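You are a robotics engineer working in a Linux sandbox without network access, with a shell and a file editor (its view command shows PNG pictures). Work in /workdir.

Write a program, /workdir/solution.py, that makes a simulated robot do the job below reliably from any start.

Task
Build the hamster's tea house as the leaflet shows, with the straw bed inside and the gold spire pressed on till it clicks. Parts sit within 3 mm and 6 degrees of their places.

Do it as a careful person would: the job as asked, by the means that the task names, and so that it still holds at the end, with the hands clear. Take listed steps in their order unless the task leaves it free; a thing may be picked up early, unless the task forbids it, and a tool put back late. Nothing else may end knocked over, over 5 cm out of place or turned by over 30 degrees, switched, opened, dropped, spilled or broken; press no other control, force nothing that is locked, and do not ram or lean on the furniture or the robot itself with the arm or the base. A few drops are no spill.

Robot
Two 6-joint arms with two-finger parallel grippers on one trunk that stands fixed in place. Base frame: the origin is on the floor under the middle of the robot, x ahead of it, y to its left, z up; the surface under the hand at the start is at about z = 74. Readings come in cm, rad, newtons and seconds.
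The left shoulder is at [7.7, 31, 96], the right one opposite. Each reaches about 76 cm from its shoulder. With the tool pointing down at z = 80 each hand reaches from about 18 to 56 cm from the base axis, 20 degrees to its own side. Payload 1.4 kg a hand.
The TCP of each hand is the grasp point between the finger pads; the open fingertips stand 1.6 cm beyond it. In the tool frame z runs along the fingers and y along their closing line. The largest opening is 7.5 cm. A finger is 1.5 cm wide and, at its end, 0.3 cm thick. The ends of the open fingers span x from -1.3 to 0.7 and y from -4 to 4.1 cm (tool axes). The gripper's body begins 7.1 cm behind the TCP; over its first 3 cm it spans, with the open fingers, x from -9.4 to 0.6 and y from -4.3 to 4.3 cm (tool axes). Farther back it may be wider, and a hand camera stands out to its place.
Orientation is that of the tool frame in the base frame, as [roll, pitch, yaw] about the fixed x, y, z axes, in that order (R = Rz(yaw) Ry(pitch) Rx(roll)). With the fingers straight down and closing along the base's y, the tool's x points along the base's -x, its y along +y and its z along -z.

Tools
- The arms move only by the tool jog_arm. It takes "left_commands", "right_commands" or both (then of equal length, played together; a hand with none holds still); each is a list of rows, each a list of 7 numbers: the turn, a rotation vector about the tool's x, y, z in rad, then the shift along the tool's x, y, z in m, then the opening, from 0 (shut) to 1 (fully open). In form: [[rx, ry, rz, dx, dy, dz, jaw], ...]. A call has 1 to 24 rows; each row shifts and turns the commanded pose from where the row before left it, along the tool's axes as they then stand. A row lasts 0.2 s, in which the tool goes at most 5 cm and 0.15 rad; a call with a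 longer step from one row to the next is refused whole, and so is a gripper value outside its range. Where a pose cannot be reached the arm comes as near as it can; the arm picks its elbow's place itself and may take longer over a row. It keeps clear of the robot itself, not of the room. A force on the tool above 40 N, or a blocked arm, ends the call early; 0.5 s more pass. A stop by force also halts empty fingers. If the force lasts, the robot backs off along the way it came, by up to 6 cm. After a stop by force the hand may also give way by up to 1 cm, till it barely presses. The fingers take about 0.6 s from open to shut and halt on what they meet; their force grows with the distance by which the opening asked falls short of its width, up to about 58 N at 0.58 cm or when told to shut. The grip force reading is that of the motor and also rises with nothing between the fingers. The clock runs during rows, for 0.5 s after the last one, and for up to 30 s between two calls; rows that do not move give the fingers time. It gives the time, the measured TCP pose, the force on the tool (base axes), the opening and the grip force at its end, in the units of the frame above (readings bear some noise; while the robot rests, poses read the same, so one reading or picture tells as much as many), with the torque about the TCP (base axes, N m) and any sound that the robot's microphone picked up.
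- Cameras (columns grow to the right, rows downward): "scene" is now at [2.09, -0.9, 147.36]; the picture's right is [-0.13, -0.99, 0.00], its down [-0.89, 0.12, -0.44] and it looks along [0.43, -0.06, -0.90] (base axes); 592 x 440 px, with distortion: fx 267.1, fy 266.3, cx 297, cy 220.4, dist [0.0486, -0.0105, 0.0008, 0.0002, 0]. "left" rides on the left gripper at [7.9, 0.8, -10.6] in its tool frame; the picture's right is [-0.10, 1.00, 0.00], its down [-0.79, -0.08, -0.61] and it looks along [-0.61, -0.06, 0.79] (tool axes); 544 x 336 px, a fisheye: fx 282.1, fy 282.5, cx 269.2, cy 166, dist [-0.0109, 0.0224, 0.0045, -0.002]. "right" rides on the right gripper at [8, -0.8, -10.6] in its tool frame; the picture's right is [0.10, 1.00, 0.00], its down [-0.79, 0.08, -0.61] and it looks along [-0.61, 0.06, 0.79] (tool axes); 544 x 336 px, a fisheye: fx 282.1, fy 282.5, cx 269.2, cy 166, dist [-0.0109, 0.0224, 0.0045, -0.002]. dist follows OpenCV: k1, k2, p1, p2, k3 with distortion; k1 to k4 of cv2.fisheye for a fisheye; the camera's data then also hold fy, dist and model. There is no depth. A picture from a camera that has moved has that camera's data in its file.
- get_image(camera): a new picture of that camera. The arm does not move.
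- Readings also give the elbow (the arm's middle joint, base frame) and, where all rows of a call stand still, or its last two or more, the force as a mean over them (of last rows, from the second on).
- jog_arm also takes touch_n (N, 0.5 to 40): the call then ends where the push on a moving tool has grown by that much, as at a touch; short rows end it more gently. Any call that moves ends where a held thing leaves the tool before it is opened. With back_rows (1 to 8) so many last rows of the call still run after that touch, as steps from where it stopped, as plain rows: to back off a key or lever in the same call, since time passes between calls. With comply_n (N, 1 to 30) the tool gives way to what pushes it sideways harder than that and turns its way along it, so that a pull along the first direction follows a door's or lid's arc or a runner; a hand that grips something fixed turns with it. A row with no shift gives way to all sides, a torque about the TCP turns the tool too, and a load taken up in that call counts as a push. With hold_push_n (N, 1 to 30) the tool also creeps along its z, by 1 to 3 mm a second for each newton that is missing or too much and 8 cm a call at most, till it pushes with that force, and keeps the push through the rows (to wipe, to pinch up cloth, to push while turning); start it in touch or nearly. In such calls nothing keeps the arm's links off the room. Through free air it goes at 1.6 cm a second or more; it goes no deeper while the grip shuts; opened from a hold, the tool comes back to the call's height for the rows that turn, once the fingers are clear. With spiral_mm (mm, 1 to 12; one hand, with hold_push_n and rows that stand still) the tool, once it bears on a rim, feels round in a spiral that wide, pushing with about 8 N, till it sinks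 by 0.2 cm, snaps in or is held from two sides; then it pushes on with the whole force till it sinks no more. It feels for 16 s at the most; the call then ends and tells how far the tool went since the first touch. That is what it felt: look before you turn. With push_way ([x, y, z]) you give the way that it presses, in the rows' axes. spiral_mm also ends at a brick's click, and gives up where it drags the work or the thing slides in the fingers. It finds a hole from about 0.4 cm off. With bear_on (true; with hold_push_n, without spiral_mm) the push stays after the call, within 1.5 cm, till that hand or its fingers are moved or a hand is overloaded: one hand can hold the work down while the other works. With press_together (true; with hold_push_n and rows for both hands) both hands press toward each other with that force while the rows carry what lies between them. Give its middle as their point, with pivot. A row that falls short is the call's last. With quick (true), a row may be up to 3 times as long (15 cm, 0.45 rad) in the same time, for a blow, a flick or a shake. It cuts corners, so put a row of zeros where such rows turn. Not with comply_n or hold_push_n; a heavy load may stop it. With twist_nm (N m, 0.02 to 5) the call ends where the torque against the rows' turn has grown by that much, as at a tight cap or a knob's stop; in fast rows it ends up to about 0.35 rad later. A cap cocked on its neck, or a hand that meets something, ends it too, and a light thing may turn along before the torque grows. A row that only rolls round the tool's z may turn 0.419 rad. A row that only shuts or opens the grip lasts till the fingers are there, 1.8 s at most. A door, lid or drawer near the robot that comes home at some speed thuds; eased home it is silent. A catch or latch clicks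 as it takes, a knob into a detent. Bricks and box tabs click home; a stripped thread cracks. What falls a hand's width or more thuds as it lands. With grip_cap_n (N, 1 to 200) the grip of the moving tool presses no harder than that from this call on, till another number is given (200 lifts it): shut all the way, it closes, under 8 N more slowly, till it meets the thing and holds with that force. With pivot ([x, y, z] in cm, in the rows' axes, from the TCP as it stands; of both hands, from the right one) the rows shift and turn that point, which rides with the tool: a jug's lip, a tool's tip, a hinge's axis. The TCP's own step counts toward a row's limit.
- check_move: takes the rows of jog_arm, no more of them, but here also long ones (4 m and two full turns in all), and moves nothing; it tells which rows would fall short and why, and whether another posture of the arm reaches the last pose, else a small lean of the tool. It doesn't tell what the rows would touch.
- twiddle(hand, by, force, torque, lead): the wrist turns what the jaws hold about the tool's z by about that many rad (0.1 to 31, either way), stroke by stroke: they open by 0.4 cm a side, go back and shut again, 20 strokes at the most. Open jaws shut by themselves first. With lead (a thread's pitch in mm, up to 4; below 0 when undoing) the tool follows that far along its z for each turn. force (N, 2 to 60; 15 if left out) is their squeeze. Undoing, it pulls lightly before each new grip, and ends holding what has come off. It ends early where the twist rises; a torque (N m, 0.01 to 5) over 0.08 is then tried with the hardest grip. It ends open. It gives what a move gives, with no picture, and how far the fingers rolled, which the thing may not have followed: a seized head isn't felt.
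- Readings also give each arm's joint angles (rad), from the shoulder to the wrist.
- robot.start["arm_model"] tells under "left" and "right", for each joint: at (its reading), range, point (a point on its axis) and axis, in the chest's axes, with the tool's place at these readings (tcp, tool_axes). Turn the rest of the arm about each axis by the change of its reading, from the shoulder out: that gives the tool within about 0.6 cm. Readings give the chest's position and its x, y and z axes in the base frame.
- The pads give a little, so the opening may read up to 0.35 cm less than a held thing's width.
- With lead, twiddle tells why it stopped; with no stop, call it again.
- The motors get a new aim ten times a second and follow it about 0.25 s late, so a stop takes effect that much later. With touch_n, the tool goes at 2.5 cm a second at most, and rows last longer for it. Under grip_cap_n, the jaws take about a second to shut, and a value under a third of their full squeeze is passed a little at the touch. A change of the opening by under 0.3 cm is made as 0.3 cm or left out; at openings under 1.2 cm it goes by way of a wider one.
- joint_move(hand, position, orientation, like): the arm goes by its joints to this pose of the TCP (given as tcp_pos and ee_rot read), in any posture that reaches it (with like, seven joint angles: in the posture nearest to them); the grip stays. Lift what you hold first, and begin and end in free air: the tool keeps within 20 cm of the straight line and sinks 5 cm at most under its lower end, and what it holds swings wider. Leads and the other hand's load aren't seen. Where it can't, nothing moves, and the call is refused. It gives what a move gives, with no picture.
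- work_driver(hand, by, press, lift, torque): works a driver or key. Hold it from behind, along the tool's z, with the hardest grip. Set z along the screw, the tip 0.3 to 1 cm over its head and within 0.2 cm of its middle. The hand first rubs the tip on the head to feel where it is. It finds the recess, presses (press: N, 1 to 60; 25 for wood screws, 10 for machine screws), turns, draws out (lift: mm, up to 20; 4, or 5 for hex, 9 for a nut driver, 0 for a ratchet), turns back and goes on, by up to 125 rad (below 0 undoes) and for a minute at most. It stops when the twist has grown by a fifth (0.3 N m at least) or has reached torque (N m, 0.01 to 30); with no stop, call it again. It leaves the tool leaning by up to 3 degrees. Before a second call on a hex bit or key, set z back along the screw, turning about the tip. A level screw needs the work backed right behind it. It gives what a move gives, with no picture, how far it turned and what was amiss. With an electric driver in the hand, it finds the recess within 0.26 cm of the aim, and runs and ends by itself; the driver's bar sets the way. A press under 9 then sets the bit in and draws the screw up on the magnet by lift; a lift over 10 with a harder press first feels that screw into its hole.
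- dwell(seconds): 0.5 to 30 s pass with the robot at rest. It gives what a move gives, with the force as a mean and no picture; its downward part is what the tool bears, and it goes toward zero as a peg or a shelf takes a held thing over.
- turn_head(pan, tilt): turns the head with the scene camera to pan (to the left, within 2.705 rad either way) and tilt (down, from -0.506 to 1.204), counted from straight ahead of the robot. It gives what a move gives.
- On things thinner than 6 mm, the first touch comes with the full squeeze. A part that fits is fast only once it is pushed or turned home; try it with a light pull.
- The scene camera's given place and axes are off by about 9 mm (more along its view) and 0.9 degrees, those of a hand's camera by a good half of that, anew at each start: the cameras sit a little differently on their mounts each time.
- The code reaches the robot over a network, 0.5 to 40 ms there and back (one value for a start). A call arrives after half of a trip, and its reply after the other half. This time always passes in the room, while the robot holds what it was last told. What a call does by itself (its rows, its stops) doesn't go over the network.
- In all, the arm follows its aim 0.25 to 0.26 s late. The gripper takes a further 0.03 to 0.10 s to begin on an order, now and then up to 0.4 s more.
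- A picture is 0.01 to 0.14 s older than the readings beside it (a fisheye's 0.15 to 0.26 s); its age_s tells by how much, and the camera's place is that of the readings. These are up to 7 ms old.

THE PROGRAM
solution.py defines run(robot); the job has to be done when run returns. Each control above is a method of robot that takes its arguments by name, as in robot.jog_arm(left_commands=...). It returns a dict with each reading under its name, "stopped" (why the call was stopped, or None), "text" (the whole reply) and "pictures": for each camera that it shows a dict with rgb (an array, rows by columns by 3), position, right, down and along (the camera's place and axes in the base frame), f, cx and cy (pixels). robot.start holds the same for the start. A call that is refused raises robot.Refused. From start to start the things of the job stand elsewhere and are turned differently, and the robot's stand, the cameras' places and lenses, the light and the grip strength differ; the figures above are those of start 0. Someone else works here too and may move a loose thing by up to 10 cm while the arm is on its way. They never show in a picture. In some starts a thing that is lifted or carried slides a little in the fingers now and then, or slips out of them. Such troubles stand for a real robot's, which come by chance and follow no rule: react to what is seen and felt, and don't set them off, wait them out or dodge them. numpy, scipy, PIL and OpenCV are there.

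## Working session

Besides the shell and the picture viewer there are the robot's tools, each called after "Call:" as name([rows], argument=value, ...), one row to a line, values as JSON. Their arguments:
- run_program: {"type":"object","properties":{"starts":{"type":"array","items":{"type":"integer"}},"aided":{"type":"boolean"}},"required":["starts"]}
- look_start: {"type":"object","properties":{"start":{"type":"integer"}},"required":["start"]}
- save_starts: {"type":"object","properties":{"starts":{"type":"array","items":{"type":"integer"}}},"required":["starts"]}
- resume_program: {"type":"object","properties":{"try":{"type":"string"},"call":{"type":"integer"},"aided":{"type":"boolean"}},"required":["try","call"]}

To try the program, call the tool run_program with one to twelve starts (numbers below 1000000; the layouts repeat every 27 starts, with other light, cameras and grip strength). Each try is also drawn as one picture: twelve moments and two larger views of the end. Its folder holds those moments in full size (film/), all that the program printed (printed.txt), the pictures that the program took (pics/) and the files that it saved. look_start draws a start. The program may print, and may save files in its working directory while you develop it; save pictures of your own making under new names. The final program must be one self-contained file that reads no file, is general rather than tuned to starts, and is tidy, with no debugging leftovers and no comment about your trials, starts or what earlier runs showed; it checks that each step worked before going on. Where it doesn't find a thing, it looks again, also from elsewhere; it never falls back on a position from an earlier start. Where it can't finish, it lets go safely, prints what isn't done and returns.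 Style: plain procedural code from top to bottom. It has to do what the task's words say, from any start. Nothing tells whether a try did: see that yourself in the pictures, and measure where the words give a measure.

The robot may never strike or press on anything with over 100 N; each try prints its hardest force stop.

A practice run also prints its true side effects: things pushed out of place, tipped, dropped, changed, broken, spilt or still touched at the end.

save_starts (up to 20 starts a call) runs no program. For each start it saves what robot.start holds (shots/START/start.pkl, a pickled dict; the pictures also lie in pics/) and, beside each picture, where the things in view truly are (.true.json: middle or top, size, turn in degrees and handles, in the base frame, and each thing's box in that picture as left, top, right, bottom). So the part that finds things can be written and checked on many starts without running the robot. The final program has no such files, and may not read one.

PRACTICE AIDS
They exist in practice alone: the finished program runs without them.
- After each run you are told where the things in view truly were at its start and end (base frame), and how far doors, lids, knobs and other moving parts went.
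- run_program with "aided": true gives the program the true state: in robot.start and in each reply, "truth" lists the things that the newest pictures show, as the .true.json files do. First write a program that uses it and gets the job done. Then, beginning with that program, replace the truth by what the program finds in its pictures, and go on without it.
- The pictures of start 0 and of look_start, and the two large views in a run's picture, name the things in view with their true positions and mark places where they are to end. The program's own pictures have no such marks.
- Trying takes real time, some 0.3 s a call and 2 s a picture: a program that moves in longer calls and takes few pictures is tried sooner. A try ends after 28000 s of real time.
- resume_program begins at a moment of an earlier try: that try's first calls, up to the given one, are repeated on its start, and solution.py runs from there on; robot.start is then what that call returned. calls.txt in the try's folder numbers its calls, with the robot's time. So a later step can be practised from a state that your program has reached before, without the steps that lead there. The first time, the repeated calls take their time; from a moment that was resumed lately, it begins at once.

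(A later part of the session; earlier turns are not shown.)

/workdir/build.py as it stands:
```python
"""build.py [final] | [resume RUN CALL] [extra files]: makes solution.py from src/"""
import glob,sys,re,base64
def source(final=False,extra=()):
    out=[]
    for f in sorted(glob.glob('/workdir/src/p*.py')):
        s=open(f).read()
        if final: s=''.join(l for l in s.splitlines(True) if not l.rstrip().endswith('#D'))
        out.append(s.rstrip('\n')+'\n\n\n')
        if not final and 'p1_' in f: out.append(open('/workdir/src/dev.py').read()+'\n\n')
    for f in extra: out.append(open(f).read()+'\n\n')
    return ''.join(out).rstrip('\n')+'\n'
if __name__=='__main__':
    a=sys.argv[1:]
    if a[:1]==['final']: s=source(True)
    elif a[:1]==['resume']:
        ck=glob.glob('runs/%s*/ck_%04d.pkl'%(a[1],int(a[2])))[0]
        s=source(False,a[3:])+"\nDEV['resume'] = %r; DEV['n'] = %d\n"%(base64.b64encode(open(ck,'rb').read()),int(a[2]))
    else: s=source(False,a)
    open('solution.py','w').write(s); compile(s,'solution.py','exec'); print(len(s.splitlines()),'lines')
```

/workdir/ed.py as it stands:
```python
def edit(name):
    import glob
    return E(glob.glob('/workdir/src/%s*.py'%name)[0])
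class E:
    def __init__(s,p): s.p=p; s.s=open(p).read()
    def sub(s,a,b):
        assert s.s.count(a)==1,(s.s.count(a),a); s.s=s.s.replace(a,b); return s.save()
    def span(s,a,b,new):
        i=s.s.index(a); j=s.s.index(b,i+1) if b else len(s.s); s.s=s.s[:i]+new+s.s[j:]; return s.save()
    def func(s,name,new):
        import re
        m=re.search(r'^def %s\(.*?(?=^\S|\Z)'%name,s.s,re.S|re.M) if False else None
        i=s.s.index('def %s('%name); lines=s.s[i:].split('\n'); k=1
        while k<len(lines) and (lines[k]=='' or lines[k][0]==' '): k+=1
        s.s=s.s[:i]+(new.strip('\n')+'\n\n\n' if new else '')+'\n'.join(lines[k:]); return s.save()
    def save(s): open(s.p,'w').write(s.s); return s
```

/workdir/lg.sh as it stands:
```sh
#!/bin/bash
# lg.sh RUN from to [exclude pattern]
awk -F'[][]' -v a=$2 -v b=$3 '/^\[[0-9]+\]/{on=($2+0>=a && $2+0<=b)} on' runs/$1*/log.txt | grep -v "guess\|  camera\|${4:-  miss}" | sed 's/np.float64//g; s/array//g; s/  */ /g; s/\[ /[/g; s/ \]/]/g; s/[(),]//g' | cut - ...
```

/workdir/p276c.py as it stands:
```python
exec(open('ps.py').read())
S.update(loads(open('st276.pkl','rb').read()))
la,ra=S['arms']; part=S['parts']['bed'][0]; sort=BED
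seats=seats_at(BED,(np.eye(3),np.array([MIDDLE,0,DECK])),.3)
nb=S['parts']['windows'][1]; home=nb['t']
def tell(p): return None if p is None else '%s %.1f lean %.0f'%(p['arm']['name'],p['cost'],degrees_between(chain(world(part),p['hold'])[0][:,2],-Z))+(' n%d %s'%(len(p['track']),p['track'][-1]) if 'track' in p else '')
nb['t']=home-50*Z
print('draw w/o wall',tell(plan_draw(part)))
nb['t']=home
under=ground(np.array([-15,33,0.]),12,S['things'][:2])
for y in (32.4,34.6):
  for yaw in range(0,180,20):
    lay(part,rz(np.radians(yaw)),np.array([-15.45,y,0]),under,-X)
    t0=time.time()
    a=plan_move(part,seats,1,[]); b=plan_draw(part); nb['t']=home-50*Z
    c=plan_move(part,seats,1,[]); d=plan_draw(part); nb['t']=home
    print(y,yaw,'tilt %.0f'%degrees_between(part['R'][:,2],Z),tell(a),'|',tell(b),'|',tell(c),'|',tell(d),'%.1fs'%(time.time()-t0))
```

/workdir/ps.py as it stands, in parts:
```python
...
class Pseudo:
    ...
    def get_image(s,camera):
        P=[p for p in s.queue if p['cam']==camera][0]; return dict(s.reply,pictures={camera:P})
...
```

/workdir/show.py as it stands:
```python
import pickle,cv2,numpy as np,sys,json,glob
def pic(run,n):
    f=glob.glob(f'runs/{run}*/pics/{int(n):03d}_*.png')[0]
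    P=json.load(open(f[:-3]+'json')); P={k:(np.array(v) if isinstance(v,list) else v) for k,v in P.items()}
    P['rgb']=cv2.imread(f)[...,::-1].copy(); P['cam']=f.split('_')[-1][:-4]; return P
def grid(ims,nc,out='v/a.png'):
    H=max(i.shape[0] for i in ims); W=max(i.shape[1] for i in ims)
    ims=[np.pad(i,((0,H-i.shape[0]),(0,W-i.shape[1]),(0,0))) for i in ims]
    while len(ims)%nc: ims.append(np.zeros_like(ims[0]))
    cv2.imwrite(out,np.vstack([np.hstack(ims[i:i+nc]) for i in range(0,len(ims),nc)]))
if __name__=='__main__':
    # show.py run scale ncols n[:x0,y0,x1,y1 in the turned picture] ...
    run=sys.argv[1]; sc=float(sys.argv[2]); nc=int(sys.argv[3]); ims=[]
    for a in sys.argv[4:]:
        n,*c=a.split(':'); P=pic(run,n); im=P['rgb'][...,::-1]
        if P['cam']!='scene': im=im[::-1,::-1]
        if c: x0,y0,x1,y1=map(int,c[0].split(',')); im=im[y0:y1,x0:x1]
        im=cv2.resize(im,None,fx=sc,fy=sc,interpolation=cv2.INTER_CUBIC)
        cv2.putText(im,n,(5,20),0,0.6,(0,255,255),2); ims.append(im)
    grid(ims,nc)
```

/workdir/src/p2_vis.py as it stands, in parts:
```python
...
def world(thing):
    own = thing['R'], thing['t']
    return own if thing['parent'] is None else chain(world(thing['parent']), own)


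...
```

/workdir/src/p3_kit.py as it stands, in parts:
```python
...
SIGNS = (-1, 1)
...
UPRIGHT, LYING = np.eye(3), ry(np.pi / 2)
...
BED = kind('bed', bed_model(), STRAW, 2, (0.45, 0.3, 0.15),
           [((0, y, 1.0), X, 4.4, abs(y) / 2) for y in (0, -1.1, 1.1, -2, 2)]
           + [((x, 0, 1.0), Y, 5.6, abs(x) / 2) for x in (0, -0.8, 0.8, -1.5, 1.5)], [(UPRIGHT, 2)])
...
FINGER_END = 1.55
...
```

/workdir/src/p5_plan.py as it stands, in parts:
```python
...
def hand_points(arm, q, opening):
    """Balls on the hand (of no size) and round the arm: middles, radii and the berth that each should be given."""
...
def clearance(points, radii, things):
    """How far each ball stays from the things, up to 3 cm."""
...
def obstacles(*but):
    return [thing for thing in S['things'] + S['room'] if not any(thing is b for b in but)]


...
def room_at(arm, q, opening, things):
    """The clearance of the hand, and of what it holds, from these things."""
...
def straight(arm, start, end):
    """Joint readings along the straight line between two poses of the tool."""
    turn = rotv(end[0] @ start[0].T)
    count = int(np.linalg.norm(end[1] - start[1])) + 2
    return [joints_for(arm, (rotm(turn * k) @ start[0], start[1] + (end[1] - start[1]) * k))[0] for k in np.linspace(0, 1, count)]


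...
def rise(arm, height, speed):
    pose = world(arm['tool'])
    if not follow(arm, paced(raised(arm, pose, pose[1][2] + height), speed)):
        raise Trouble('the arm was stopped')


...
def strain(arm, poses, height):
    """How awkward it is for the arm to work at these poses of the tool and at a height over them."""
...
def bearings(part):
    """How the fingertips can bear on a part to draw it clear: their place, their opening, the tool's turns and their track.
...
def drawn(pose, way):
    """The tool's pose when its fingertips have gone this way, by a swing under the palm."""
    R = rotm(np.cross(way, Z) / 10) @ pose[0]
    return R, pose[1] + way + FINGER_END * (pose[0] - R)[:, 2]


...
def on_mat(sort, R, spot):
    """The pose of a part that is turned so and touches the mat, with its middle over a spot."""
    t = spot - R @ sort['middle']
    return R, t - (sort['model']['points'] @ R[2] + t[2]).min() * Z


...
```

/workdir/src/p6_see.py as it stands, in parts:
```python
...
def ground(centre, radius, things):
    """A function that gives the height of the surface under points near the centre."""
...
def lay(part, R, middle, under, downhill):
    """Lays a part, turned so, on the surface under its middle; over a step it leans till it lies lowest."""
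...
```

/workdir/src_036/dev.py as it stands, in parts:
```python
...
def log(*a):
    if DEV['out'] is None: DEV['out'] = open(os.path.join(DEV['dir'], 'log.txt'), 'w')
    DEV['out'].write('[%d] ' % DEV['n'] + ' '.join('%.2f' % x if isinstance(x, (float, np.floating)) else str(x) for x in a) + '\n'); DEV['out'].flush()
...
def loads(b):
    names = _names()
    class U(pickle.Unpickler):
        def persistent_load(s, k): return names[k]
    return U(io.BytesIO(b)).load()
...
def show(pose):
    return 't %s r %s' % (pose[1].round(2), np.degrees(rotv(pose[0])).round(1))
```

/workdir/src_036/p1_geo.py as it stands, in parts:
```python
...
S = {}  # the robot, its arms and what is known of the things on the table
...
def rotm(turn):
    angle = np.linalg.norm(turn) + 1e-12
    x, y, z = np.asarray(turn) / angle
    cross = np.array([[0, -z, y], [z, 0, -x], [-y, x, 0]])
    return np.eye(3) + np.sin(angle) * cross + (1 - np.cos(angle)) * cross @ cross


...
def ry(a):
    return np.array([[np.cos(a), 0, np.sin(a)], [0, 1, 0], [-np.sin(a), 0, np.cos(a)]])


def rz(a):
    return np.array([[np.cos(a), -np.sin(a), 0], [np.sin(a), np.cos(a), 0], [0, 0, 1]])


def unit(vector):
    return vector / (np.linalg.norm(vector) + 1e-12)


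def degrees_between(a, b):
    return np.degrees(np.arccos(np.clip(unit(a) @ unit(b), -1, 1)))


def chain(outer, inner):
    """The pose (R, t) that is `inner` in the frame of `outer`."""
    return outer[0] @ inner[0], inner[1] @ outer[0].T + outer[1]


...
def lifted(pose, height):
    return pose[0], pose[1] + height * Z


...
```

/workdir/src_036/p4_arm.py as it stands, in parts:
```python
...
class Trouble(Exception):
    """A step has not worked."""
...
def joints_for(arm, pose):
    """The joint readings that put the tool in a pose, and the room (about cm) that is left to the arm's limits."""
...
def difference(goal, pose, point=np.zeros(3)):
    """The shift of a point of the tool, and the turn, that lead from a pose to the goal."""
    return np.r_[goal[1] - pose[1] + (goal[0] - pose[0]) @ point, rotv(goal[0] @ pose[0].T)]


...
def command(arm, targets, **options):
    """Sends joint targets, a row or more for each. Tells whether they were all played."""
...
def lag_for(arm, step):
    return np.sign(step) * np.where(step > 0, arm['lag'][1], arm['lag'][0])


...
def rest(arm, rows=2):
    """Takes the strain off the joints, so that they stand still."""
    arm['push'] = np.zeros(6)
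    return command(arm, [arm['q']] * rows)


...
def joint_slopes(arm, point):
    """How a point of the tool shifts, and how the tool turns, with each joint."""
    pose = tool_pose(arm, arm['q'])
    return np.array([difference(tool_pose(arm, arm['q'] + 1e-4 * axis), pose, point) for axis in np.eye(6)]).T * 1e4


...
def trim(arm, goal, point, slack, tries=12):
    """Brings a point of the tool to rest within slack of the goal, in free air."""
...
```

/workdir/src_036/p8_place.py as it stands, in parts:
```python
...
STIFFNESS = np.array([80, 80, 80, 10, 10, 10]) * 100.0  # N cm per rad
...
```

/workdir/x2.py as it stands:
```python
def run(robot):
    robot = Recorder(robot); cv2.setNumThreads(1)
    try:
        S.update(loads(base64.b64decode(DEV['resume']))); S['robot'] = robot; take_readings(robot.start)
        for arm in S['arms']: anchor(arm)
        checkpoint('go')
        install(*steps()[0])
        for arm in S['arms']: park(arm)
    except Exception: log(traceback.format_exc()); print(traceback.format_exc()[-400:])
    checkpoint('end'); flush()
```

```bash
cd /workdir && cat > m3.py <<'EOF'
from ed import edit
e=edit('p5')
e.sub("their opening, the tool's turns and their track.","their opening, the tool's turns, the way\n    to go, and the way to drag it on from there.")
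e.sub("found, pace = [], np.linspace(0, 1, 7)[1:, None] ** 1.5","found, none = [], np.zeros(3)")
e.sub("turns, pace * way))","turns, way, none))")
e.sub("np.vstack([np.linspace(tips, flat, 4)[1:], flat + pace[1:] * drag * uphill]) - tips))","flat - tips, drag * uphill))")
e.sub("pace * (inward * (run_up - 0.8 + 1.4 / (inward @ uphill)) + (0.3 - tips[2]) * Z)))","inward * (run_up - 0.8 + 1.4 / (inward @ uphill)) + (0.3 - tips[2]) * Z, none))")
e.sub("out * uphill + 0.95 * Z","out * uphill + 1.1 * Z")
e.sub("turns, track in bearings","turns, way, onward in bearings")
e.sub("drawn(pose, track[-1])","drawn(pose, way + onward)")
e.sub("track=track,","way=way, onward=onward,")
e=edit('p7')
e.sub("""    for way in plan['track']:
        trim(arm, drawn(pose, way), tips, (0.08 + 0.1 * min(np.linalg.norm(way), 1.5), 0.08, 3, 3), 4)
""","""    for share in np.linspace(0, 1, 7)[1:] ** 1.5:
        trim(arm, drawn(pose, share * plan['way']), tips, (0.08 + 0.15 * share, 0.08, 3, 3), 4)
""")
e.sub("""    rest(arm)
    rise(arm, 4, 0.5)
""","""    if plan['onward'].any():
        drag(arm, plan['onward'])
    rest(arm)
    rise(arm, 4, 0.5)
""")
e.sub("0.7 * plan['track'][-1] * [1, 1, 0], []","0.7 * plan['way'] * [1, 1, 0] + plan['onward'], []")
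e.sub("if 'track' not in plan:","if 'way' not in plan:")
e.sub("def draw_out(",'''def drag(arm, way):
    """Draws the fingertips along with what they bear on, pulling harder while it sticks."""
    start, tips, pull, gone = world(arm['tool']), FINGER_END * Z, 0, 0.0
    while pull < 12 and gone < np.linalg.norm(way):
        goal = joints_for(arm, lifted(drawn(start, (gone + 0.3) * unit(way)), -0.05))[0]
        give = (pull * unit(way) - 1.5 * Z) @ joint_slopes(arm, tips)[:3] / STIFFNESS
        if not command(arm, [goal + give + 0.8 * lag_for(arm, goal - arm['q'])] * 2):
            raise Trouble('the arm was stopped')
        before, gone = gone, difference(world(arm['tool']), start, tips)[:3] @ unit(way)
        pull += gone < before + 0.1
        log('drag', pull, difference(world(arm['tool']), start, tips), S['reply'][arm['name'] + '_contact_force'])  #D
        S['robot'].get_image(camera=arm['name'])  #D


def draw_out(''')
EOF
python3 m3.py; python3 build.py resume 034_start276 106 x2.py
```

```text
2293 lines
```

Call:
resume_program(try="034_start276", call=106)

```text
start 276: the program ran to its end; ended at 509 s after 273 calls; force stops 0; side effects: none; picture: runs/038_start276/film.png
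truly, at the start (base frame, cm): straw bed block middle [21.8, 23.3, 76.1], turned 127.0 degrees; grooved corner post middle [49.1, 9.0, 80.3], turned -90.0 degrees; grooved corner post middle [49.1, 14.8, 80.3], turned -90.0 degrees; grooved corner post middle [49.1, 20.6, 80.3], turned -90.0 degrees; grooved corner post middle [49.1, 26.4, 80.3], turned -90.0 degrees; paper-paned wall middle [42.5, 21.0, 79.2], turned -90.0 degrees; round-window wall middle [29.1, 13.5, 79.2], turned -90.0 degrees; round-window wall middle [29.1, 24.5, 79.2], turned -90.0 degrees; doorway wall middle [36.5, 12.5, 79.2], turned -90.0 degrees; wide lower roof middle [43.5, -29.0, 77.1], turned -90.0 degrees; red upper storey middle [43.1, -45.0, 77.5], turned -48.0 degrees; pointed top roof middle [26.5, -22.9, 78.2], turned 10.0 degrees; veranda railing middle [34.8, -41.5, 77.5], turned -90.0 degrees; veranda railing middle [29.3, -41.5, 77.5], turned -90.0 degrees; gold roof spire middle [53.8, -33.6, 74.6], turned -144.0 degrees; tea house floor middle [37.3, -9.0, 76.4], turned -90.0 degrees
truly, at the end (base frame, cm): straw bed block middle [19.8, 26.4, 75.4], turned 146.0 degrees; grooved corner post middle [49.1, 9.0, 80.3], turned -90.0 degrees; grooved corner post middle [49.1, 14.8, 80.3], turned -90.0 degrees; grooved corner post middle [49.1, 20.6, 80.3], turned -90.0 degrees; grooved corner post middle [49.1, 26.4, 80.3], turned -90.0 degrees; paper-paned wall middle [42.5, 21.0, 79.2], turned -90.0 degrees; round-window wall middle [29.1, 13.5, 79.2], turned -90.0 degrees; round-window wall middle [29.4, 24.5, 79.3], turned -90.0 degrees; doorway wall middle [36.5, 12.5, 79.2], turned -90.0 degrees; wide lower roof middle [43.5, -29.0, 77.1], turned -90.0 degrees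; red upper storey middle [43.1, -45.0, 77.5], turned -48.0 degrees; pointed top roof middle [26.5, -22.9, 78.2], turned 10.0 degrees; veranda railing middle [34.8, -41.5, 77.5], turned -90.0 degrees; veranda railing middle [29.3, -41.5, 77.5], turned -90.0 degrees; gold roof spire middle [53.8, -33.6, 74.6], turned -144.0 degrees; tea house floor middle [37.3, -9.0, 76.4], turned -90.0 degrees
^^^^^^^^^^^^^^^^^^^^^^^^^^^^^^^^^^^^^^^^^^^^^^^^^^^^^^^^^^^^^^^^^^^^^^^^^^^^^^^^^^^^^
  File "solution.py", line 2185, in bring
    arm = pick(part, seats)
  File "solution.py", line 1812, in pick
    plan = approach(part, seats)
  File "solution.py", line 1734, in approach
    raise Trouble('there is no way to grip the ' + part['kind']['name'])
<run_path>.Trouble: there is no way to grip the bed
```

```bash
cd /workdir && ./lg.sh 038_start276 125 230 'miss \|widen\|follow\|look' | cut -c1-200 | head -70; ls runs/038_start276/pics | head -80 | tr '\n' ' '
```

```text
[132] astride [-0.04 0.04 -0.03 -0.01 -0.02 0.] [1.2 -0.2 0.6]
[134] drawn [-0.05 -0.04 0.12 -0.01 -0.02 0.] [0.7 -0.6 -1.0]
[136] drawn [-0.3 0.05 0.17 -0. -0.01 -0.] [0.6 -1.2 0.8]
[139] drawn [-0.38 -0.01 0.39 0.01 0.04 0.] [1.5 0.3 0.8]
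[141] drawn [-0.54 -0.07 0.61 0.01 0.04 0.] [1.0 -1.2 -1.9]
[144] drawn [-0.85 0.03 0.86 0.01 0.05 0.] [0.3 0.2 -0.9]
[149] drawn [-0.84 -0.18 1.04 0.02 0.09 -0.] [0.6 -1.3 0.4]
[151] drag 1 [0.02 -0.09 0.02 -0.01 -0.02 -0.] [3.3 0.1 2.6]
[153] drag 2 [0.07 0.04 -0.04 -0. -0.02 0.] [-1.7 -1.9 6.3]
[155] drag 3 [0.08 -0.1 0.02 -0. -0.03 -0.] [1.2 -0.5 2.7]
[157] drag 3 [1.37 -0.05 0.01 -0. -0.08 0.] [0.0 -1.5 6.9]
[159] drag 3 [3.65 -0.58 0.36 -0.02 -0.23 -0.01] [3.5 -1.3 -1.1]
[164] part bed 0.42 [-1.14 -0.82 0.46 2.39 6.99 -6.17] t [-14.15 33.72 0.22] r [-12.9 -19.9 61.5]
[164] find bed 0.81 t [-16.29 35.03 -0.54] r [-11.3 -19.7 61.]
[166] find bed 0.48 t [-16.12 35.05 -0.39] r [-8.4 -19.3 44.1]
[171] find bed 0.80 t [-16.35 35.08 -0.51] r [-8.3 -19.9 60.7]
[171] plan left 6.50 open 0.40 lean 8.59 t [-14.33 35.33 3.35] r [-105.3 -137.3 7.9] to t [-16.35 35.08 -0.51] r [-8.3 -19.9 60.7] 
[176] part bed 0.91 [0.02 -0.05 -0.09 -2.01 -0. -0.83] t [-16.34 35. -0.6] r [-10.2 -18.7 60.2]
[176] find bed 0.85 t [-16.35 34.99 -0.64] r [-10.3 -18.6 60.2]
[179] part bed 0.91 [-0.07 0.02 -0.44 1.05 -2.28 0.73] t [-16.4 35.02 -1.07] r [-10.5 -21.3 60.6]
[187] astride [0.01 0.05 0.02 -0.01 -0.03 0.01] [2.0 0.0 -2.2]
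[188] drawn [0.01 0.05 0.02 -0.01 -0.03 0.01] [2.0 0.0 -2.2]
[190] drawn [-0.2 0.04 0.12 -0.02 -0.02 0.01] [2.4 0.5 -0.4]
[192] drawn [-0.17 -0.17 0.28 -0.01 0.03 0.01] [0.4 0.4 -0.8]
[194] drawn [-0.54 -0.01 0.35 -0.01 0.04 0.01] [0.8 0.8 -0.7]
[196] drawn [-0.6 -0.1 0.54 -0.01 0.04 0.01] [0.9 0.2 -1.6]
[201] drawn [-0.69 -0.19 0.61 -0.01 0.04 0.01] [0.1 -1.1 3.4]
[203] drag 1 [0.08 -0.04 0.01 0. -0.02 0.] [2.8 -1.3 3.3]
[205] drag 1 [0.23 0.08 0.04 0. -0.03 0.] [2.0 -3.1 3.5]
[207] drag 2 [0.2 -0.03 0.04 -0. -0.04 0.] [2.4 -0.1 4.2]
[209] drag 3 [0.24 -0.01 0.01 0. -0.04 -0.] [-0.7 -0.6 6.3]
[211] drag 3 [1.72 0.06 -0.02 0.01 -0.1 -0.] [-0.6 1.4 1.6]
[213] drag 3 [3.59 -0.14 0.18 0.02 -0.25 -0.01] [2.6 -0.3 -0.7]
[218] part bed 0.56 [-1.9 -0.96 -0.05 0.37 -0.05 -4.24] t [-15.83 34.39 -1.11] r [-10.9 -21. 56.3]
[218] find bed 0.79 t [-16.91 35.41 -1.25] r [-9.2 -21.8 55.8]
[220] find bed 0.48 t [-16.71 36.16 -1.2] r [-9.7 -21.9 55.8]
[225] find bed 0.73 t [-16.82 35.34 -1.09] r [-10.3 -20.9 56.]
[225] plan left 6.35 open 0.40 lean 8.59 t [-14.8 35.41 2.86] r [-105.3 -137.3 7.9] to t [-16.82 35.34 -1.09] r [-10.3 -20.9 56.] 
[230] part bed 0.94 [-0.26 0.09 -0.2 0.31 -0.05 -0.01] t [-17.08 35.44 -1.29] r [-10.1 -21.1 55.9]
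[230] find bed 0.85 t [-17.09 35.42 -1.32] r [-9.9 -20.9 55.8]
129_left.json 129_left.png 133_scene.json 133_scene.png 138_left.json 138_left.png 144_left.json 144_left.png 148_left.json 148_left.png 158_left.json 158_left.png 161_left.json 161_left.png 163_left.json 163_left.png 166_left.json 166_left.png 168_left.json 168_left.png 171_left.json 171_left.png 177_left.json 177_left.png 179_left.json 179_left.png 181_left.json 181_left.png 183_left.json 183_left.png 185_left.json 185_left.png 187_left.json 187_left.png 191_left.json 191_left.png 194_scene.json 194_scene.png 199_left.json 199_left.png 205_left.json 205_left.png 208_left.json 208_left.png 218_left.json 218_left.png 219_left.json 219_left.png 221_left.json 221_left.png 223_left.json 223_left.png 225_left.json 225_left.png 227_left.json 227_left.png 232_left.json 232_left.png 234_left.json 234_left.png 237_left.json 237_left.png 239_left.json 239_left.png 241_left.json 241_left.png 243_left.json 243_left.png 245_left.json 245_left.png 249_left.json 249_left.png 252_scene.json 252_scene.png 257_left.json 257_left.png 263_left.json 263_left.png 266_left.json 266_left.png 
```

```bash
cd /workdir && python3 show.py 038_start276 1 3 158 168 171 177 179 181 183 185 187 191
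```

```text
(no output)
```

View /workdir/v/a.png

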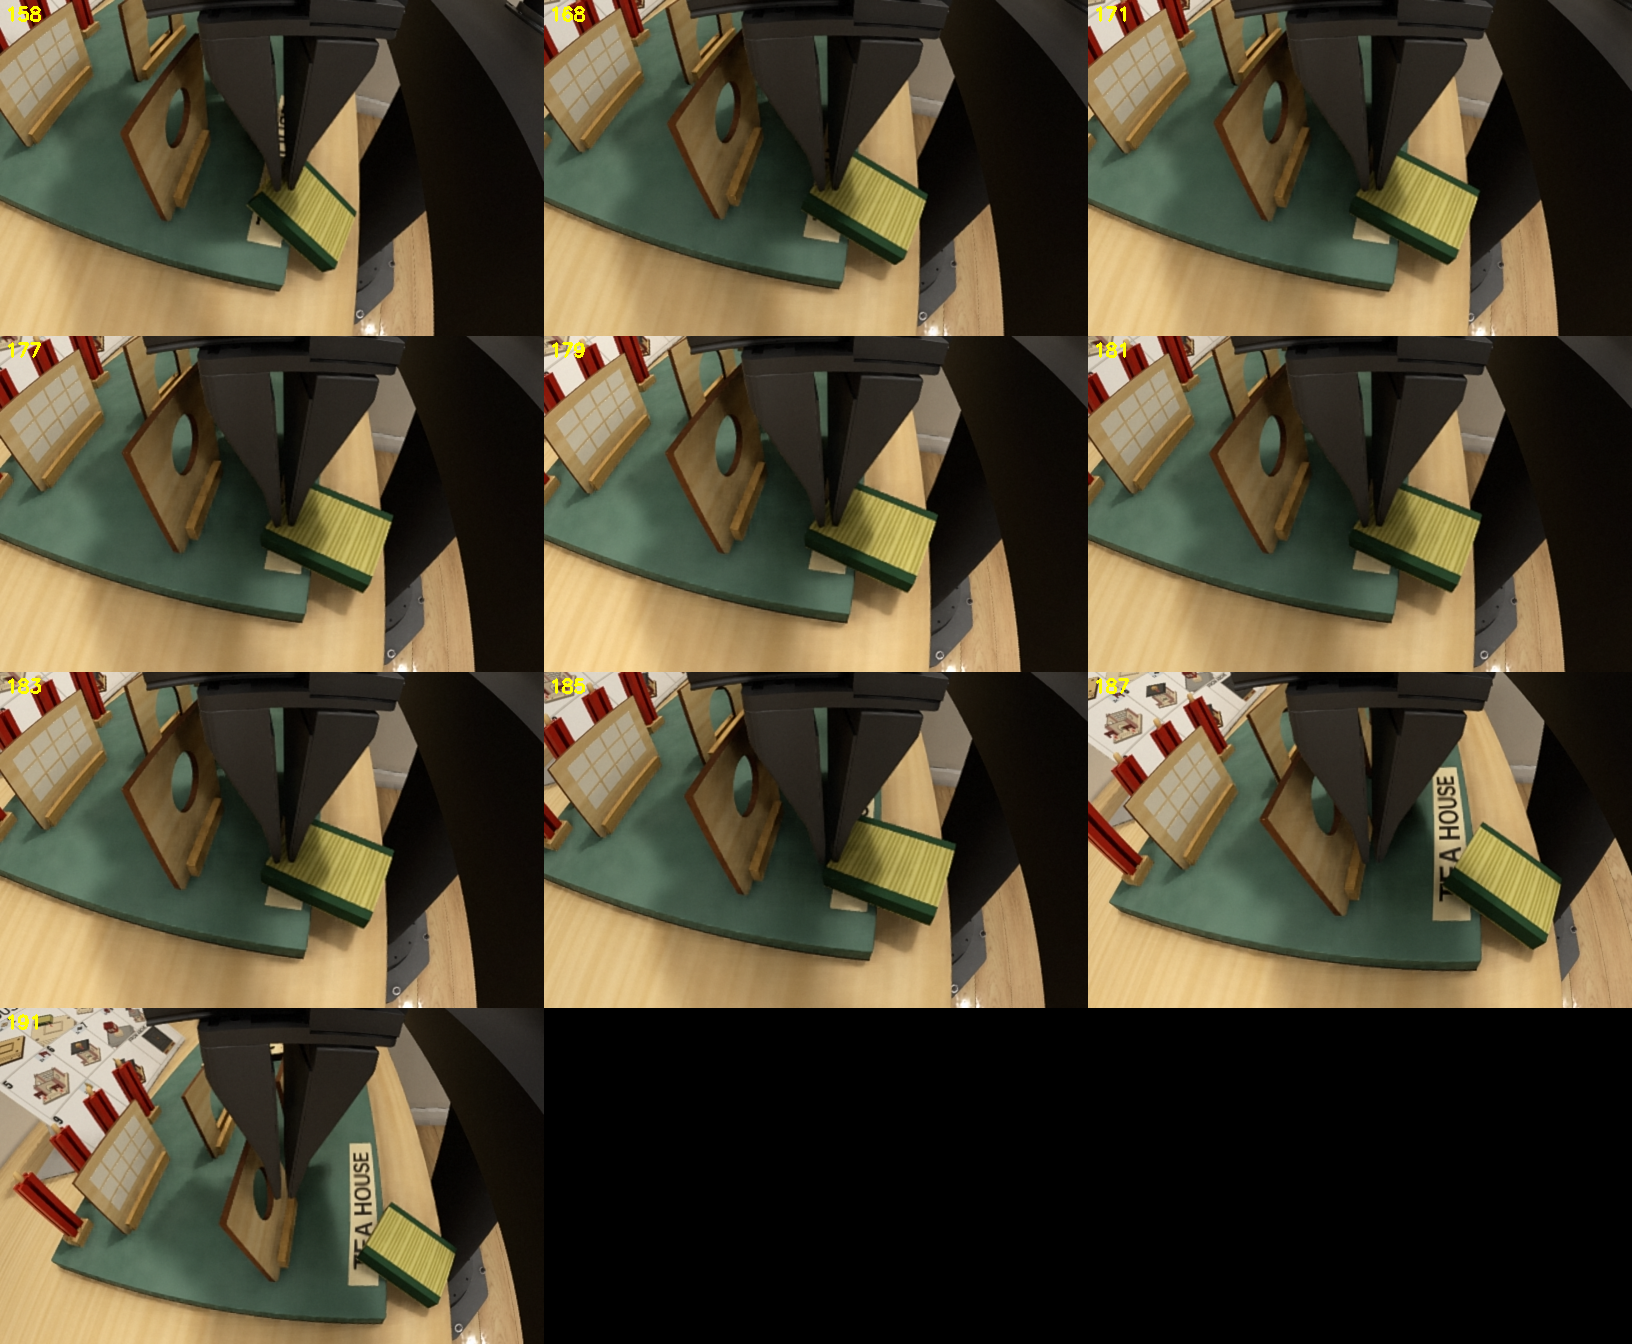

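```bash
cd /workdir && cp src_036/p5_plan.py src_036/p7_pick.py src/ && cat > m3.py <<'EOF'
from ed import edit
e=edit('p5')
e.sub("for face, turns in sort['rests'][:2]:","for face, turns in sort['rests'][:1 if sort['holders'] else 2]:")
e.sub("""                for tilt in (-sort['rocks'], sort['rocks']) if face is UPRIGHT and sort['rocks'] else ():
                    seats += [(*on_mat(sort, seat[0] @ ry(tilt), spot), 0, 0) for seat in seats[:sort['turns']]]
""","""                for tilt in [s * tilt for s in SIGNS for tilt in sort['rocks']] if face is UPRIGHT else ():
                    seats += [(*on_mat(sort, seat[0] @ rotm(tilt), spot), 0, 0) for seat in seats[:sort['turns']]]
""")
e=edit('p3')
e.sub("entry=0.0, rocks=0.0, pins","entry=0.0, rocks=(), pins")
e.sub("Let go at a tilt of up to `rocks`, it settles upright.","Let go at one of the tilts in `rocks`, it settles upright.")
e.sub("rocks=0.26)","rocks=[0.26 * Y])").sub("rocks=0.35)","rocks=[0.35 * Y])")
e.sub("for x in (0, -0.8, 0.8, -1.5, 1.5)], [(UPRIGHT, 2)])","for x in (0, -0.8, 0.8, -1.5, 1.5)], [(UPRIGHT, 2)],\n           rocks=[0.6 * X, 0.6 * Y])")
EOF
python3 m3.py; sed -i "s/+(' n%d %s'.*$/+' drop tilt %.0f'%degrees_between(p['seat'][0][:,2],Z)/; s/^print('draw w.*/print('w.o. wall',tell(plan_move(part,seats,1,[])))/" p276c.py; python3 p276c.py
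```

```text
w.o. wall None
32.4 0 tilt 32 None | None | left 12.9 lean 28 drop tilt 34 | None 5.8s
32.4 20 tilt 32 None | None | None | None 3.2s
32.4 40 tilt 24 None | left 11.8 lean 20 drop tilt 24 | None | left 11.8 lean 20 drop tilt 24 3.9s
32.4 60 tilt 24 None | None | None | None 5.4s
32.4 80 tilt 28 None | None | None | None 2.2s
32.4 100 tilt 28 None | None | None | None 3.1s
32.4 120 tilt 24 None | None | left 8.8 lean 33 drop tilt 34 | None 9.3s
32.4 140 tilt 24 None | left 13.0 lean 23 drop tilt 24 | None | left 13.0 lean 23 drop tilt 24 1.8s
32.4 160 tilt 32 None | None | None | None 2.9s
34.6 0 tilt 32 None | None | left 10.0 lean 28 drop tilt 34 | None 5.2s
34.6 20 tilt 32 None | None | left 13.7 lean 38 drop tilt 34 | None 4.7s
34.6 40 tilt 24 None | left 11.6 lean 20 drop tilt 24 | None | left 11.6 lean 20 drop tilt 24 3.6s
34.6 60 tilt 24 None | None | None | None 4.9s
34.6 80 tilt 28 None | None | None | None 2.1s
34.6 100 tilt 28 None | None | None | None 2.5s
34.6 120 tilt 24 None | None | left 8.7 lean 33 drop tilt 34 | None 9.0s
34.6 140 tilt 24 None | left 12.8 lean 23 drop tilt 24 | None | left 12.8 lean 23 drop tilt 24 1.5s
34.6 160 tilt 32 None | None | None | None 2.0s
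```

```bash
cd /workdir && cat > p276d.py <<'EOF'
exec(open('ps.py').read())
S.update(loads(open('st276.pkl','rb').read()))
la,ra=S['arms']; part=S['parts']['bed'][0]; sort=BED; arm=la
nb=S['parts']['windows'][1]; home=nb['t']; nb['t']=home-50*Z
under=ground(np.array([-15,33,0.]),12,S['things'][:2])
for yaw in (None,80):
  if yaw: lay(part,rz(np.radians(yaw)),np.array([-15.45,34.6,0]),under,-X)
  print(yaw,show(world(part)))
  for y in (-2,-2.4):
    for ang in np.arange(52.5,76,3.75):
      for sg in (1,-1):
        closing=sg*X; along=rotm(X*np.radians(ang))@-Z; Rh=np.array([np.cross(closing,along),closing,along]).T
        for bite in (0.45,0.3,0.15):
            pose=chain(world(part),(Rh,np.array([0,y,1.])-(FINGER_END-bite)*along))
            if strain(arm,pose,4)==np.inf or pose[0][2,0]<0 and abs(pose[0][0,0])>0 and pose[0][0,0]>0: continue
            q=joints_for(arm,pose)[0]; pts_,rad,berth=hand_points(arm,q,5.2); c=clearance(pts_,rad,obstacles(part))/berth
            print(y,ang,sg,bite,'lean %.0f'%degrees_between(pose[0][:,2],-Z),'trunk %.2f'%(3*room_at(arm,q,5.2,[])-5),'things %.2f'%c.min(),pts_[c.argmin()])
EOF
python3 p276d.py
```

```text
None t [-15.15  34.64  -0.27] r [-20.4 -27.1  67.3]
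-2 52.5 1 0.45 lean 24 trunk -8.74 things 0.42 [-8.17 26.45  7.05]
-2 52.5 1 0.3 lean 24 trunk -8.46 things 0.37 [-8.12 26.41  7.19]
-2 52.5 1 0.15 lean 24 trunk -8.18 things 0.32 [-8.08 26.37  7.32]
-2 56.25 1 0.45 lean 27 trunk -3.58 things 0.37 [-7.77 26.41  6.52]
-2 56.25 1 0.3 lean 27 trunk -3.25 things 0.39 [-8.28 26.39  4.42]
-2 56.25 1 0.15 lean 27 trunk -2.91 things 0.32 [-8.22 26.35  4.55]
-2 60.0 1 0.45 lean 31 trunk 1.66 things 0.26 [ 2.49 25.91 11.28]
-2 60.0 1 0.3 lean 31 trunk 2.05 things 0.41 [-8.04 26.4   3.9 ]
-2 60.0 1 0.15 lean 31 trunk 2.43 things 0.34 [-7.97 26.36  4.03]
-2 63.75 1 0.45 lean 34 trunk 4.00 things -1.45 [ 3.13 25.89 10.08]
-2 63.75 1 0.3 lean 34 trunk 4.00 things -1.28 [ 3.2  25.85 10.21]
-2 63.75 1 0.15 lean 34 trunk 4.00 things -1.10 [ 3.27 25.8  10.33]
-2 67.5 1 0.45 lean 38 trunk 4.00 things -3.22 [ 3.7  25.91  8.84]
-2 67.5 1 0.3 lean 38 trunk 4.00 things -3.05 [ 3.78 25.86  8.96]
-2 67.5 1 0.15 lean 38 trunk 4.00 things -2.88 [ 3.85 25.81  9.08]
-2 71.25 1 0.45 lean 42 trunk 4.00 things -4.52 [ 4.18 25.96  7.58]
-2 71.25 1 0.3 lean 42 trunk 4.00 things -4.64 [ 4.27 25.91  7.69]
-2 71.25 1 0.15 lean 42 trunk 4.00 things -4.72 [ 4.36 25.86  7.8 ]
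-2 75.0 1 0.45 lean 45 trunk 4.00 things -5.10 [ 4.59 26.04  6.28]
-2 75.0 1 0.3 lean 45 trunk 4.00 things -5.24 [ 4.69 25.98  6.39]
-2 75.0 1 0.15 lean 45 trunk 4.00 things -5.37 [ 4.78 25.93  6.49]
-2.4 52.5 1 0.45 lean 24 trunk -6.83 things 0.23 [-8.28 26.29  4.98]
-2.4 52.5 1 0.3 lean 24 trunk -6.55 things 0.16 [-8.23 26.25  5.12]
-2.4 52.5 1 0.15 lean 24 trunk -6.27 things 0.10 [-8.19 26.21  5.25]
-2.4 56.25 1 0.45 lean 27 trunk -1.67 things 0.23 [-8.01 26.29  4.48]
-2.4 56.25 1 0.3 lean 27 trunk -1.33 things 0.16 [-7.96 26.25  4.62]
-2.4 56.25 1 0.15 lean 27 trunk -1.00 things 0.19 [-7.91 26.21  4.75]
-2.4 60.0 1 0.45 lean 31 trunk 3.57 things 0.21 [-8.49 26.28  4.31]
-2.4 60.0 1 0.3 lean 31 trunk 3.96 things 0.14 [-8.42 26.23  4.43]
-2.4 60.0 1 0.15 lean 31 trunk 4.00 things 0.06 [-8.36 26.19  4.56]
-2.4 63.75 1 0.45 lean 34 trunk 4.00 things -1.17 [ 3.45 25.75 10.28]
-2.4 63.75 1 0.3 lean 34 trunk 4.00 things -0.99 [ 3.52 25.7  10.41]
-2.4 63.75 1 0.15 lean 34 trunk 4.00 things -0.81 [ 3.59 25.66 10.53]
-2.4 67.5 1 0.45 lean 38 trunk 4.00 things -2.94 [ 4.01 25.77  9.05]
-2.4 67.5 1 0.3 lean 38 trunk 4.00 things -2.77 [ 4.09 25.72  9.16]
-2.4 67.5 1 0.15 lean 38 trunk 4.00 things -2.60 [ 4.17 25.67  9.28]
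-2.4 71.25 1 0.45 lean 42 trunk 4.00 things -4.75 [ 4.5  25.82  7.78]
-2.4 71.25 1 0.3 lean 42 trunk 4.00 things -4.59 [ 4.59 25.76  7.89]
-2.4 71.25 1 0.15 lean 42 trunk 4.00 things -4.43 [ 4.67 25.71  8.  ]
-2.4 75.0 1 0.45 lean 45 trunk 4.00 things -5.55 [ 4.91 25.89  6.48]
-2.4 75.0 1 0.3 lean 45 trunk 4.00 things -5.69 [ 5.   25.84  6.59]
-2.4 75.0 1 0.15 lean 45 trunk 4.00 things -5.82 [ 5.09 25.79  6.69]
80 t [-15.17  34.6   -0.16] r [-19.6 -23.3  78.3]
-2 52.5 1 0.45 lean 25 trunk -0.82 things 1.91 [-2.22 27.68  6.28]
-2 52.5 1 0.3 lean 25 trunk -0.45 things 1.88 [-2.16 27.66  6.42]
-2 52.5 1 0.15 lean 25 trunk -0.08 things 1.85 [-2.1  27.64  6.55]
-2 56.25 1 0.45 lean 29 trunk 4.00 things 1.02 [ 3.75 29.85 11.81]
-2 56.25 1 0.3 lean 29 trunk 4.00 things 1.21 [ 3.82 29.83 11.95]
-2 56.25 1 0.15 lean 29 trunk 4.00 things 1.40 [ 3.89 29.81 12.08]
-2 60.0 1 0.45 lean 33 trunk 4.00 things -0.70 [ 4.4  29.87 10.61]
-2 60.0 1 0.3 lean 33 trunk 4.00 things -0.52 [ 4.47 29.85 10.74]
-2 60.0 1 0.15 lean 33 trunk 4.00 things -0.34 [ 4.55 29.82 10.86]
-2 63.75 1 0.45 lean 36 trunk 4.00 things -2.47 [ 4.96 29.9   9.37]
-2 63.75 1 0.3 lean 36 trunk 4.00 things -2.30 [ 5.05 29.88  9.49]
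-2 63.75 1 0.15 lean 36 trunk 4.00 things -2.13 [ 5.13 29.85  9.61]
-2 67.5 1 0.45 lean 40 trunk 4.00 things -4.29 [ 5.45 29.95  8.09]
-2 67.5 1 0.3 lean 40 trunk 4.00 things -4.13 [ 5.54 29.93  8.21]
-2 67.5 1 0.15 lean 40 trunk 4.00 things -3.96 [ 5.63 29.9   8.32]
-2 71.25 1 0.45 lean 44 trunk 4.00 things -5.05 [ 5.85 30.01  6.79]
-2 71.25 1 0.3 lean 44 trunk 4.00 things -4.90 [ 5.95 29.99  6.9 ]
-2 71.25 1 0.15 lean 44 trunk 4.00 things -4.76 [ 6.05 29.96  7.01]
-2 75.0 1 0.45 lean 47 trunk 4.00 things -4.60 [ 6.16 30.09  5.47]
-2 75.0 1 0.3 lean 47 trunk 4.00 things -4.44 [ 6.27 30.06  5.57]
-2 75.0 1 0.15 lean 47 trunk 4.00 things -4.29 [ 6.38 30.04  5.67]
-2.4 52.5 1 0.45 lean 25 trunk 1.28 things 1.81 [-1.87 27.62  6.47]
-2.4 52.5 1 0.3 lean 25 trunk 1.65 things 1.78 [-1.81 27.59  6.6 ]
-2.4 52.5 1 0.15 lean 25 trunk 2.02 things 1.75 [-1.75 27.57  6.74]
-2.4 56.25 1 0.45 lean 29 trunk 4.00 things 1.29 [ 4.1  29.79 12.  ]
-2.4 56.25 1 0.3 lean 29 trunk 4.00 things 1.47 [ 4.17 29.76 12.13]
-2.4 56.25 1 0.15 lean 29 trunk 4.00 things 1.66 [ 4.24 29.74 12.26]
-2.4 60.0 1 0.45 lean 33 trunk 4.00 things -0.43 [ 4.75 29.8  10.8 ]
-2.4 60.0 1 0.3 lean 33 trunk 4.00 things -0.25 [ 4.82 29.78 10.92]
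-2.4 60.0 1 0.15 lean 33 trunk 4.00 things -0.07 [ 4.9  29.76 11.05]
-2.4 63.75 1 0.45 lean 36 trunk 4.00 things -2.21 [ 5.31 29.83  9.56]
-2.4 63.75 1 0.3 lean 36 trunk 4.00 things -2.03 [ 5.4  29.81  9.68]
-2.4 63.75 1 0.15 lean 36 trunk 4.00 things -1.86 [ 5.48 29.79  9.8 ]
-2.4 67.5 1 0.45 lean 40 trunk 4.00 things -4.03 [ 5.79 29.88  8.28]
-2.4 67.5 1 0.3 lean 40 trunk 4.00 things -3.86 [ 5.89 29.86  8.4 ]
-2.4 67.5 1 0.15 lean 40 trunk 4.00 things -3.70 [ 5.98 29.83  8.51]
-2.4 71.25 1 0.45 lean 44 trunk 4.00 things -4.55 [ 6.19 29.94  6.98]
-2.4 71.25 1 0.3 lean 44 trunk 4.00 things -4.41 [ 6.29 29.92  7.09]
-2.4 71.25 1 0.15 lean 44 trunk 4.00 things -4.26 [ 6.4  29.89  7.19]
-2.4 75.0 1 0.45 lean 47 trunk 4.00 things -4.10 [ 6.51 30.02  5.65]
-2.4 75.0 1 0.3 lean 47 trunk 4.00 things -3.95 [ 6.62 30.    5.75]
-2.4 75.0 1 0.15 lean 47 trunk 4.00 things -3.79 [ 6.72 29.97  5.85]
```

```bash
cd /workdir && cat > p276d.py <<'EOF'
exec(open('ps.py').read())
S.update(loads(open('st276.pkl','rb').read()))
la,ra=S['arms']; part=S['parts']['bed'][0]; sort=BED; arm=la
for tips,opening,turns,way in bearings(part):
    rows=[]
    for k,Rr in enumerate(turns):
        pose=(Rr,tips-FINGER_END*Rr[:,2]); st=strain(arm,(Rr,tips),4)
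        if st==np.inf: continue
        def m(path,things):
            a=b=9
            for q in path:
                p,r,be=hand_points(arm,q,opening); c=clearance(p,r,things)/be
                if c.min()<a: a=c.min(); w=p[c.argmin()]
                b=min(b,room_at(arm,q,opening,[]))
            return a,b,w
        a=m(straight(arm,pose,lifted(pose,4)),obstacles()); b=m(straight(arm,pose,drawn(pose,way)),obstacles(part))
        q=joints_for(arm,pose)[0]; q2=joints_for(arm,drawn(pose,way))[0]
        rows.append((min(a[0]-.5,b[0]-.5,a[1]-2,b[1]-2),k//12*15,k%12*.05,st,a,b,q[2],q2[2]))
    print(tips,way)
    for r in sorted(rows,key=lambda r:-r[0])[:8]: print('%.2f yaw %d lean %.2f st %.1f'%r[:4],'down %.2f %.2f %s'%r[4],'draw %.2f %.2f %s'%r[5],'q2 %.2f %.2f'%r[6:])
EOF
python3 p276d.py
```

```text
[-18.83  36.86  -1.42] [ 2.2  -0.97  1.72]
-0.87 yaw 195 lean 0.45 st 5.2 down -0.37 1.19 [-17.01  37.57  -0.47] draw 0.52 1.19 [-18.38  37.43  -1.64] q2 2.49 2.59
-0.88 yaw 195 lean 0.50 st 4.4 down -0.38 1.94 [-16.97  37.57  -0.56] draw 0.32 1.94 [-18.4   37.43  -1.66] q2 2.44 2.54
-0.89 yaw 195 lean 0.55 st 3.7 down -0.39 1.95 [-16.93  37.57  -0.66] draw 0.13 1.95 [-18.41  37.43  -1.69] q2 2.40 2.50
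-0.98 yaw 210 lean 0.55 st 3.0 down -0.48 1.78 [-18.3   37.28  -1.75] draw -0.48 1.37 [-18.3   37.28  -1.75] q2 2.36 2.46
-1.02 yaw 180 lean 0.55 st 4.5 down -0.52 1.56 [-17.51  36.2   -0.5 ] draw 0.27 1.56 [-18.43  36.28  -1.67] q2 2.44 2.54
-1.38 yaw 180 lean 0.50 st 5.2 down -0.15 0.62 [-17.55  36.2   -0.44] draw 0.45 0.62 [-18.42  36.28  -1.65] q2 2.49 2.58
-1.65 yaw 0 lean 0.50 st 4.6 down -1.15 0.70 [-17.17  35.86  -0.46] draw 0.45 0.70 [-18.42  37.44  -1.65] q2 2.46 2.57
-1.71 yaw 195 lean 0.40 st 6.0 down -0.37 0.29 [-17.06  37.57  -0.38] draw 0.73 0.29 [-18.37  37.43  -1.62] q2 2.54 2.63
[-19.11  36.98  -1.42] [ 2.47 -1.09  1.72]
-0.61 yaw 195 lean 0.55 st 3.9 down 0.13 1.39 [-18.68  37.55  -1.69] draw 0.13 1.39 [-18.68  37.55  -1.69] q2 2.41 2.52
-0.61 yaw 195 lean 0.50 st 4.7 down 0.31 1.39 [-17.24  37.69  -0.56] draw 0.32 1.39 [-18.67  37.55  -1.66] q2 2.46 2.57
-0.99 yaw 180 lean 0.55 st 4.7 down 0.16 1.01 [-17.78  36.32  -0.5 ] draw 0.27 1.01 [-18.71  36.4   -1.67] q2 2.45 2.56
-1.36 yaw 195 lean 0.45 st 5.4 down 0.26 0.64 [-17.29  37.69  -0.47] draw 0.52 0.64 [-18.66  37.55  -1.64] q2 2.50 2.61
-1.37 yaw 210 lean 0.55 st 3.2 down -0.48 1.23 [-18.57  37.4   -1.75] draw -0.48 0.63 [-18.57  37.4   -1.75] q2 2.37 2.48
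-1.69 yaw 0 lean 0.55 st 4.2 down -0.92 0.31 [-17.39  35.98  -0.54] draw -0.32 0.31 [-4.24 30.83 10.77] q2 2.43 2.55
-1.83 yaw 345 lean 0.50 st 4.1 down -1.33 0.17 [-17.24  36.28  -0.56] draw 0.14 0.17 [-8.48 30.36  6.23] q2 2.43 2.56
-1.86 yaw 0 lean 0.50 st 4.9 down -0.50 0.14 [-17.44  35.98  -0.46] draw 0.45 0.14 [-18.7   37.56  -1.65] q2 2.47 2.60
```

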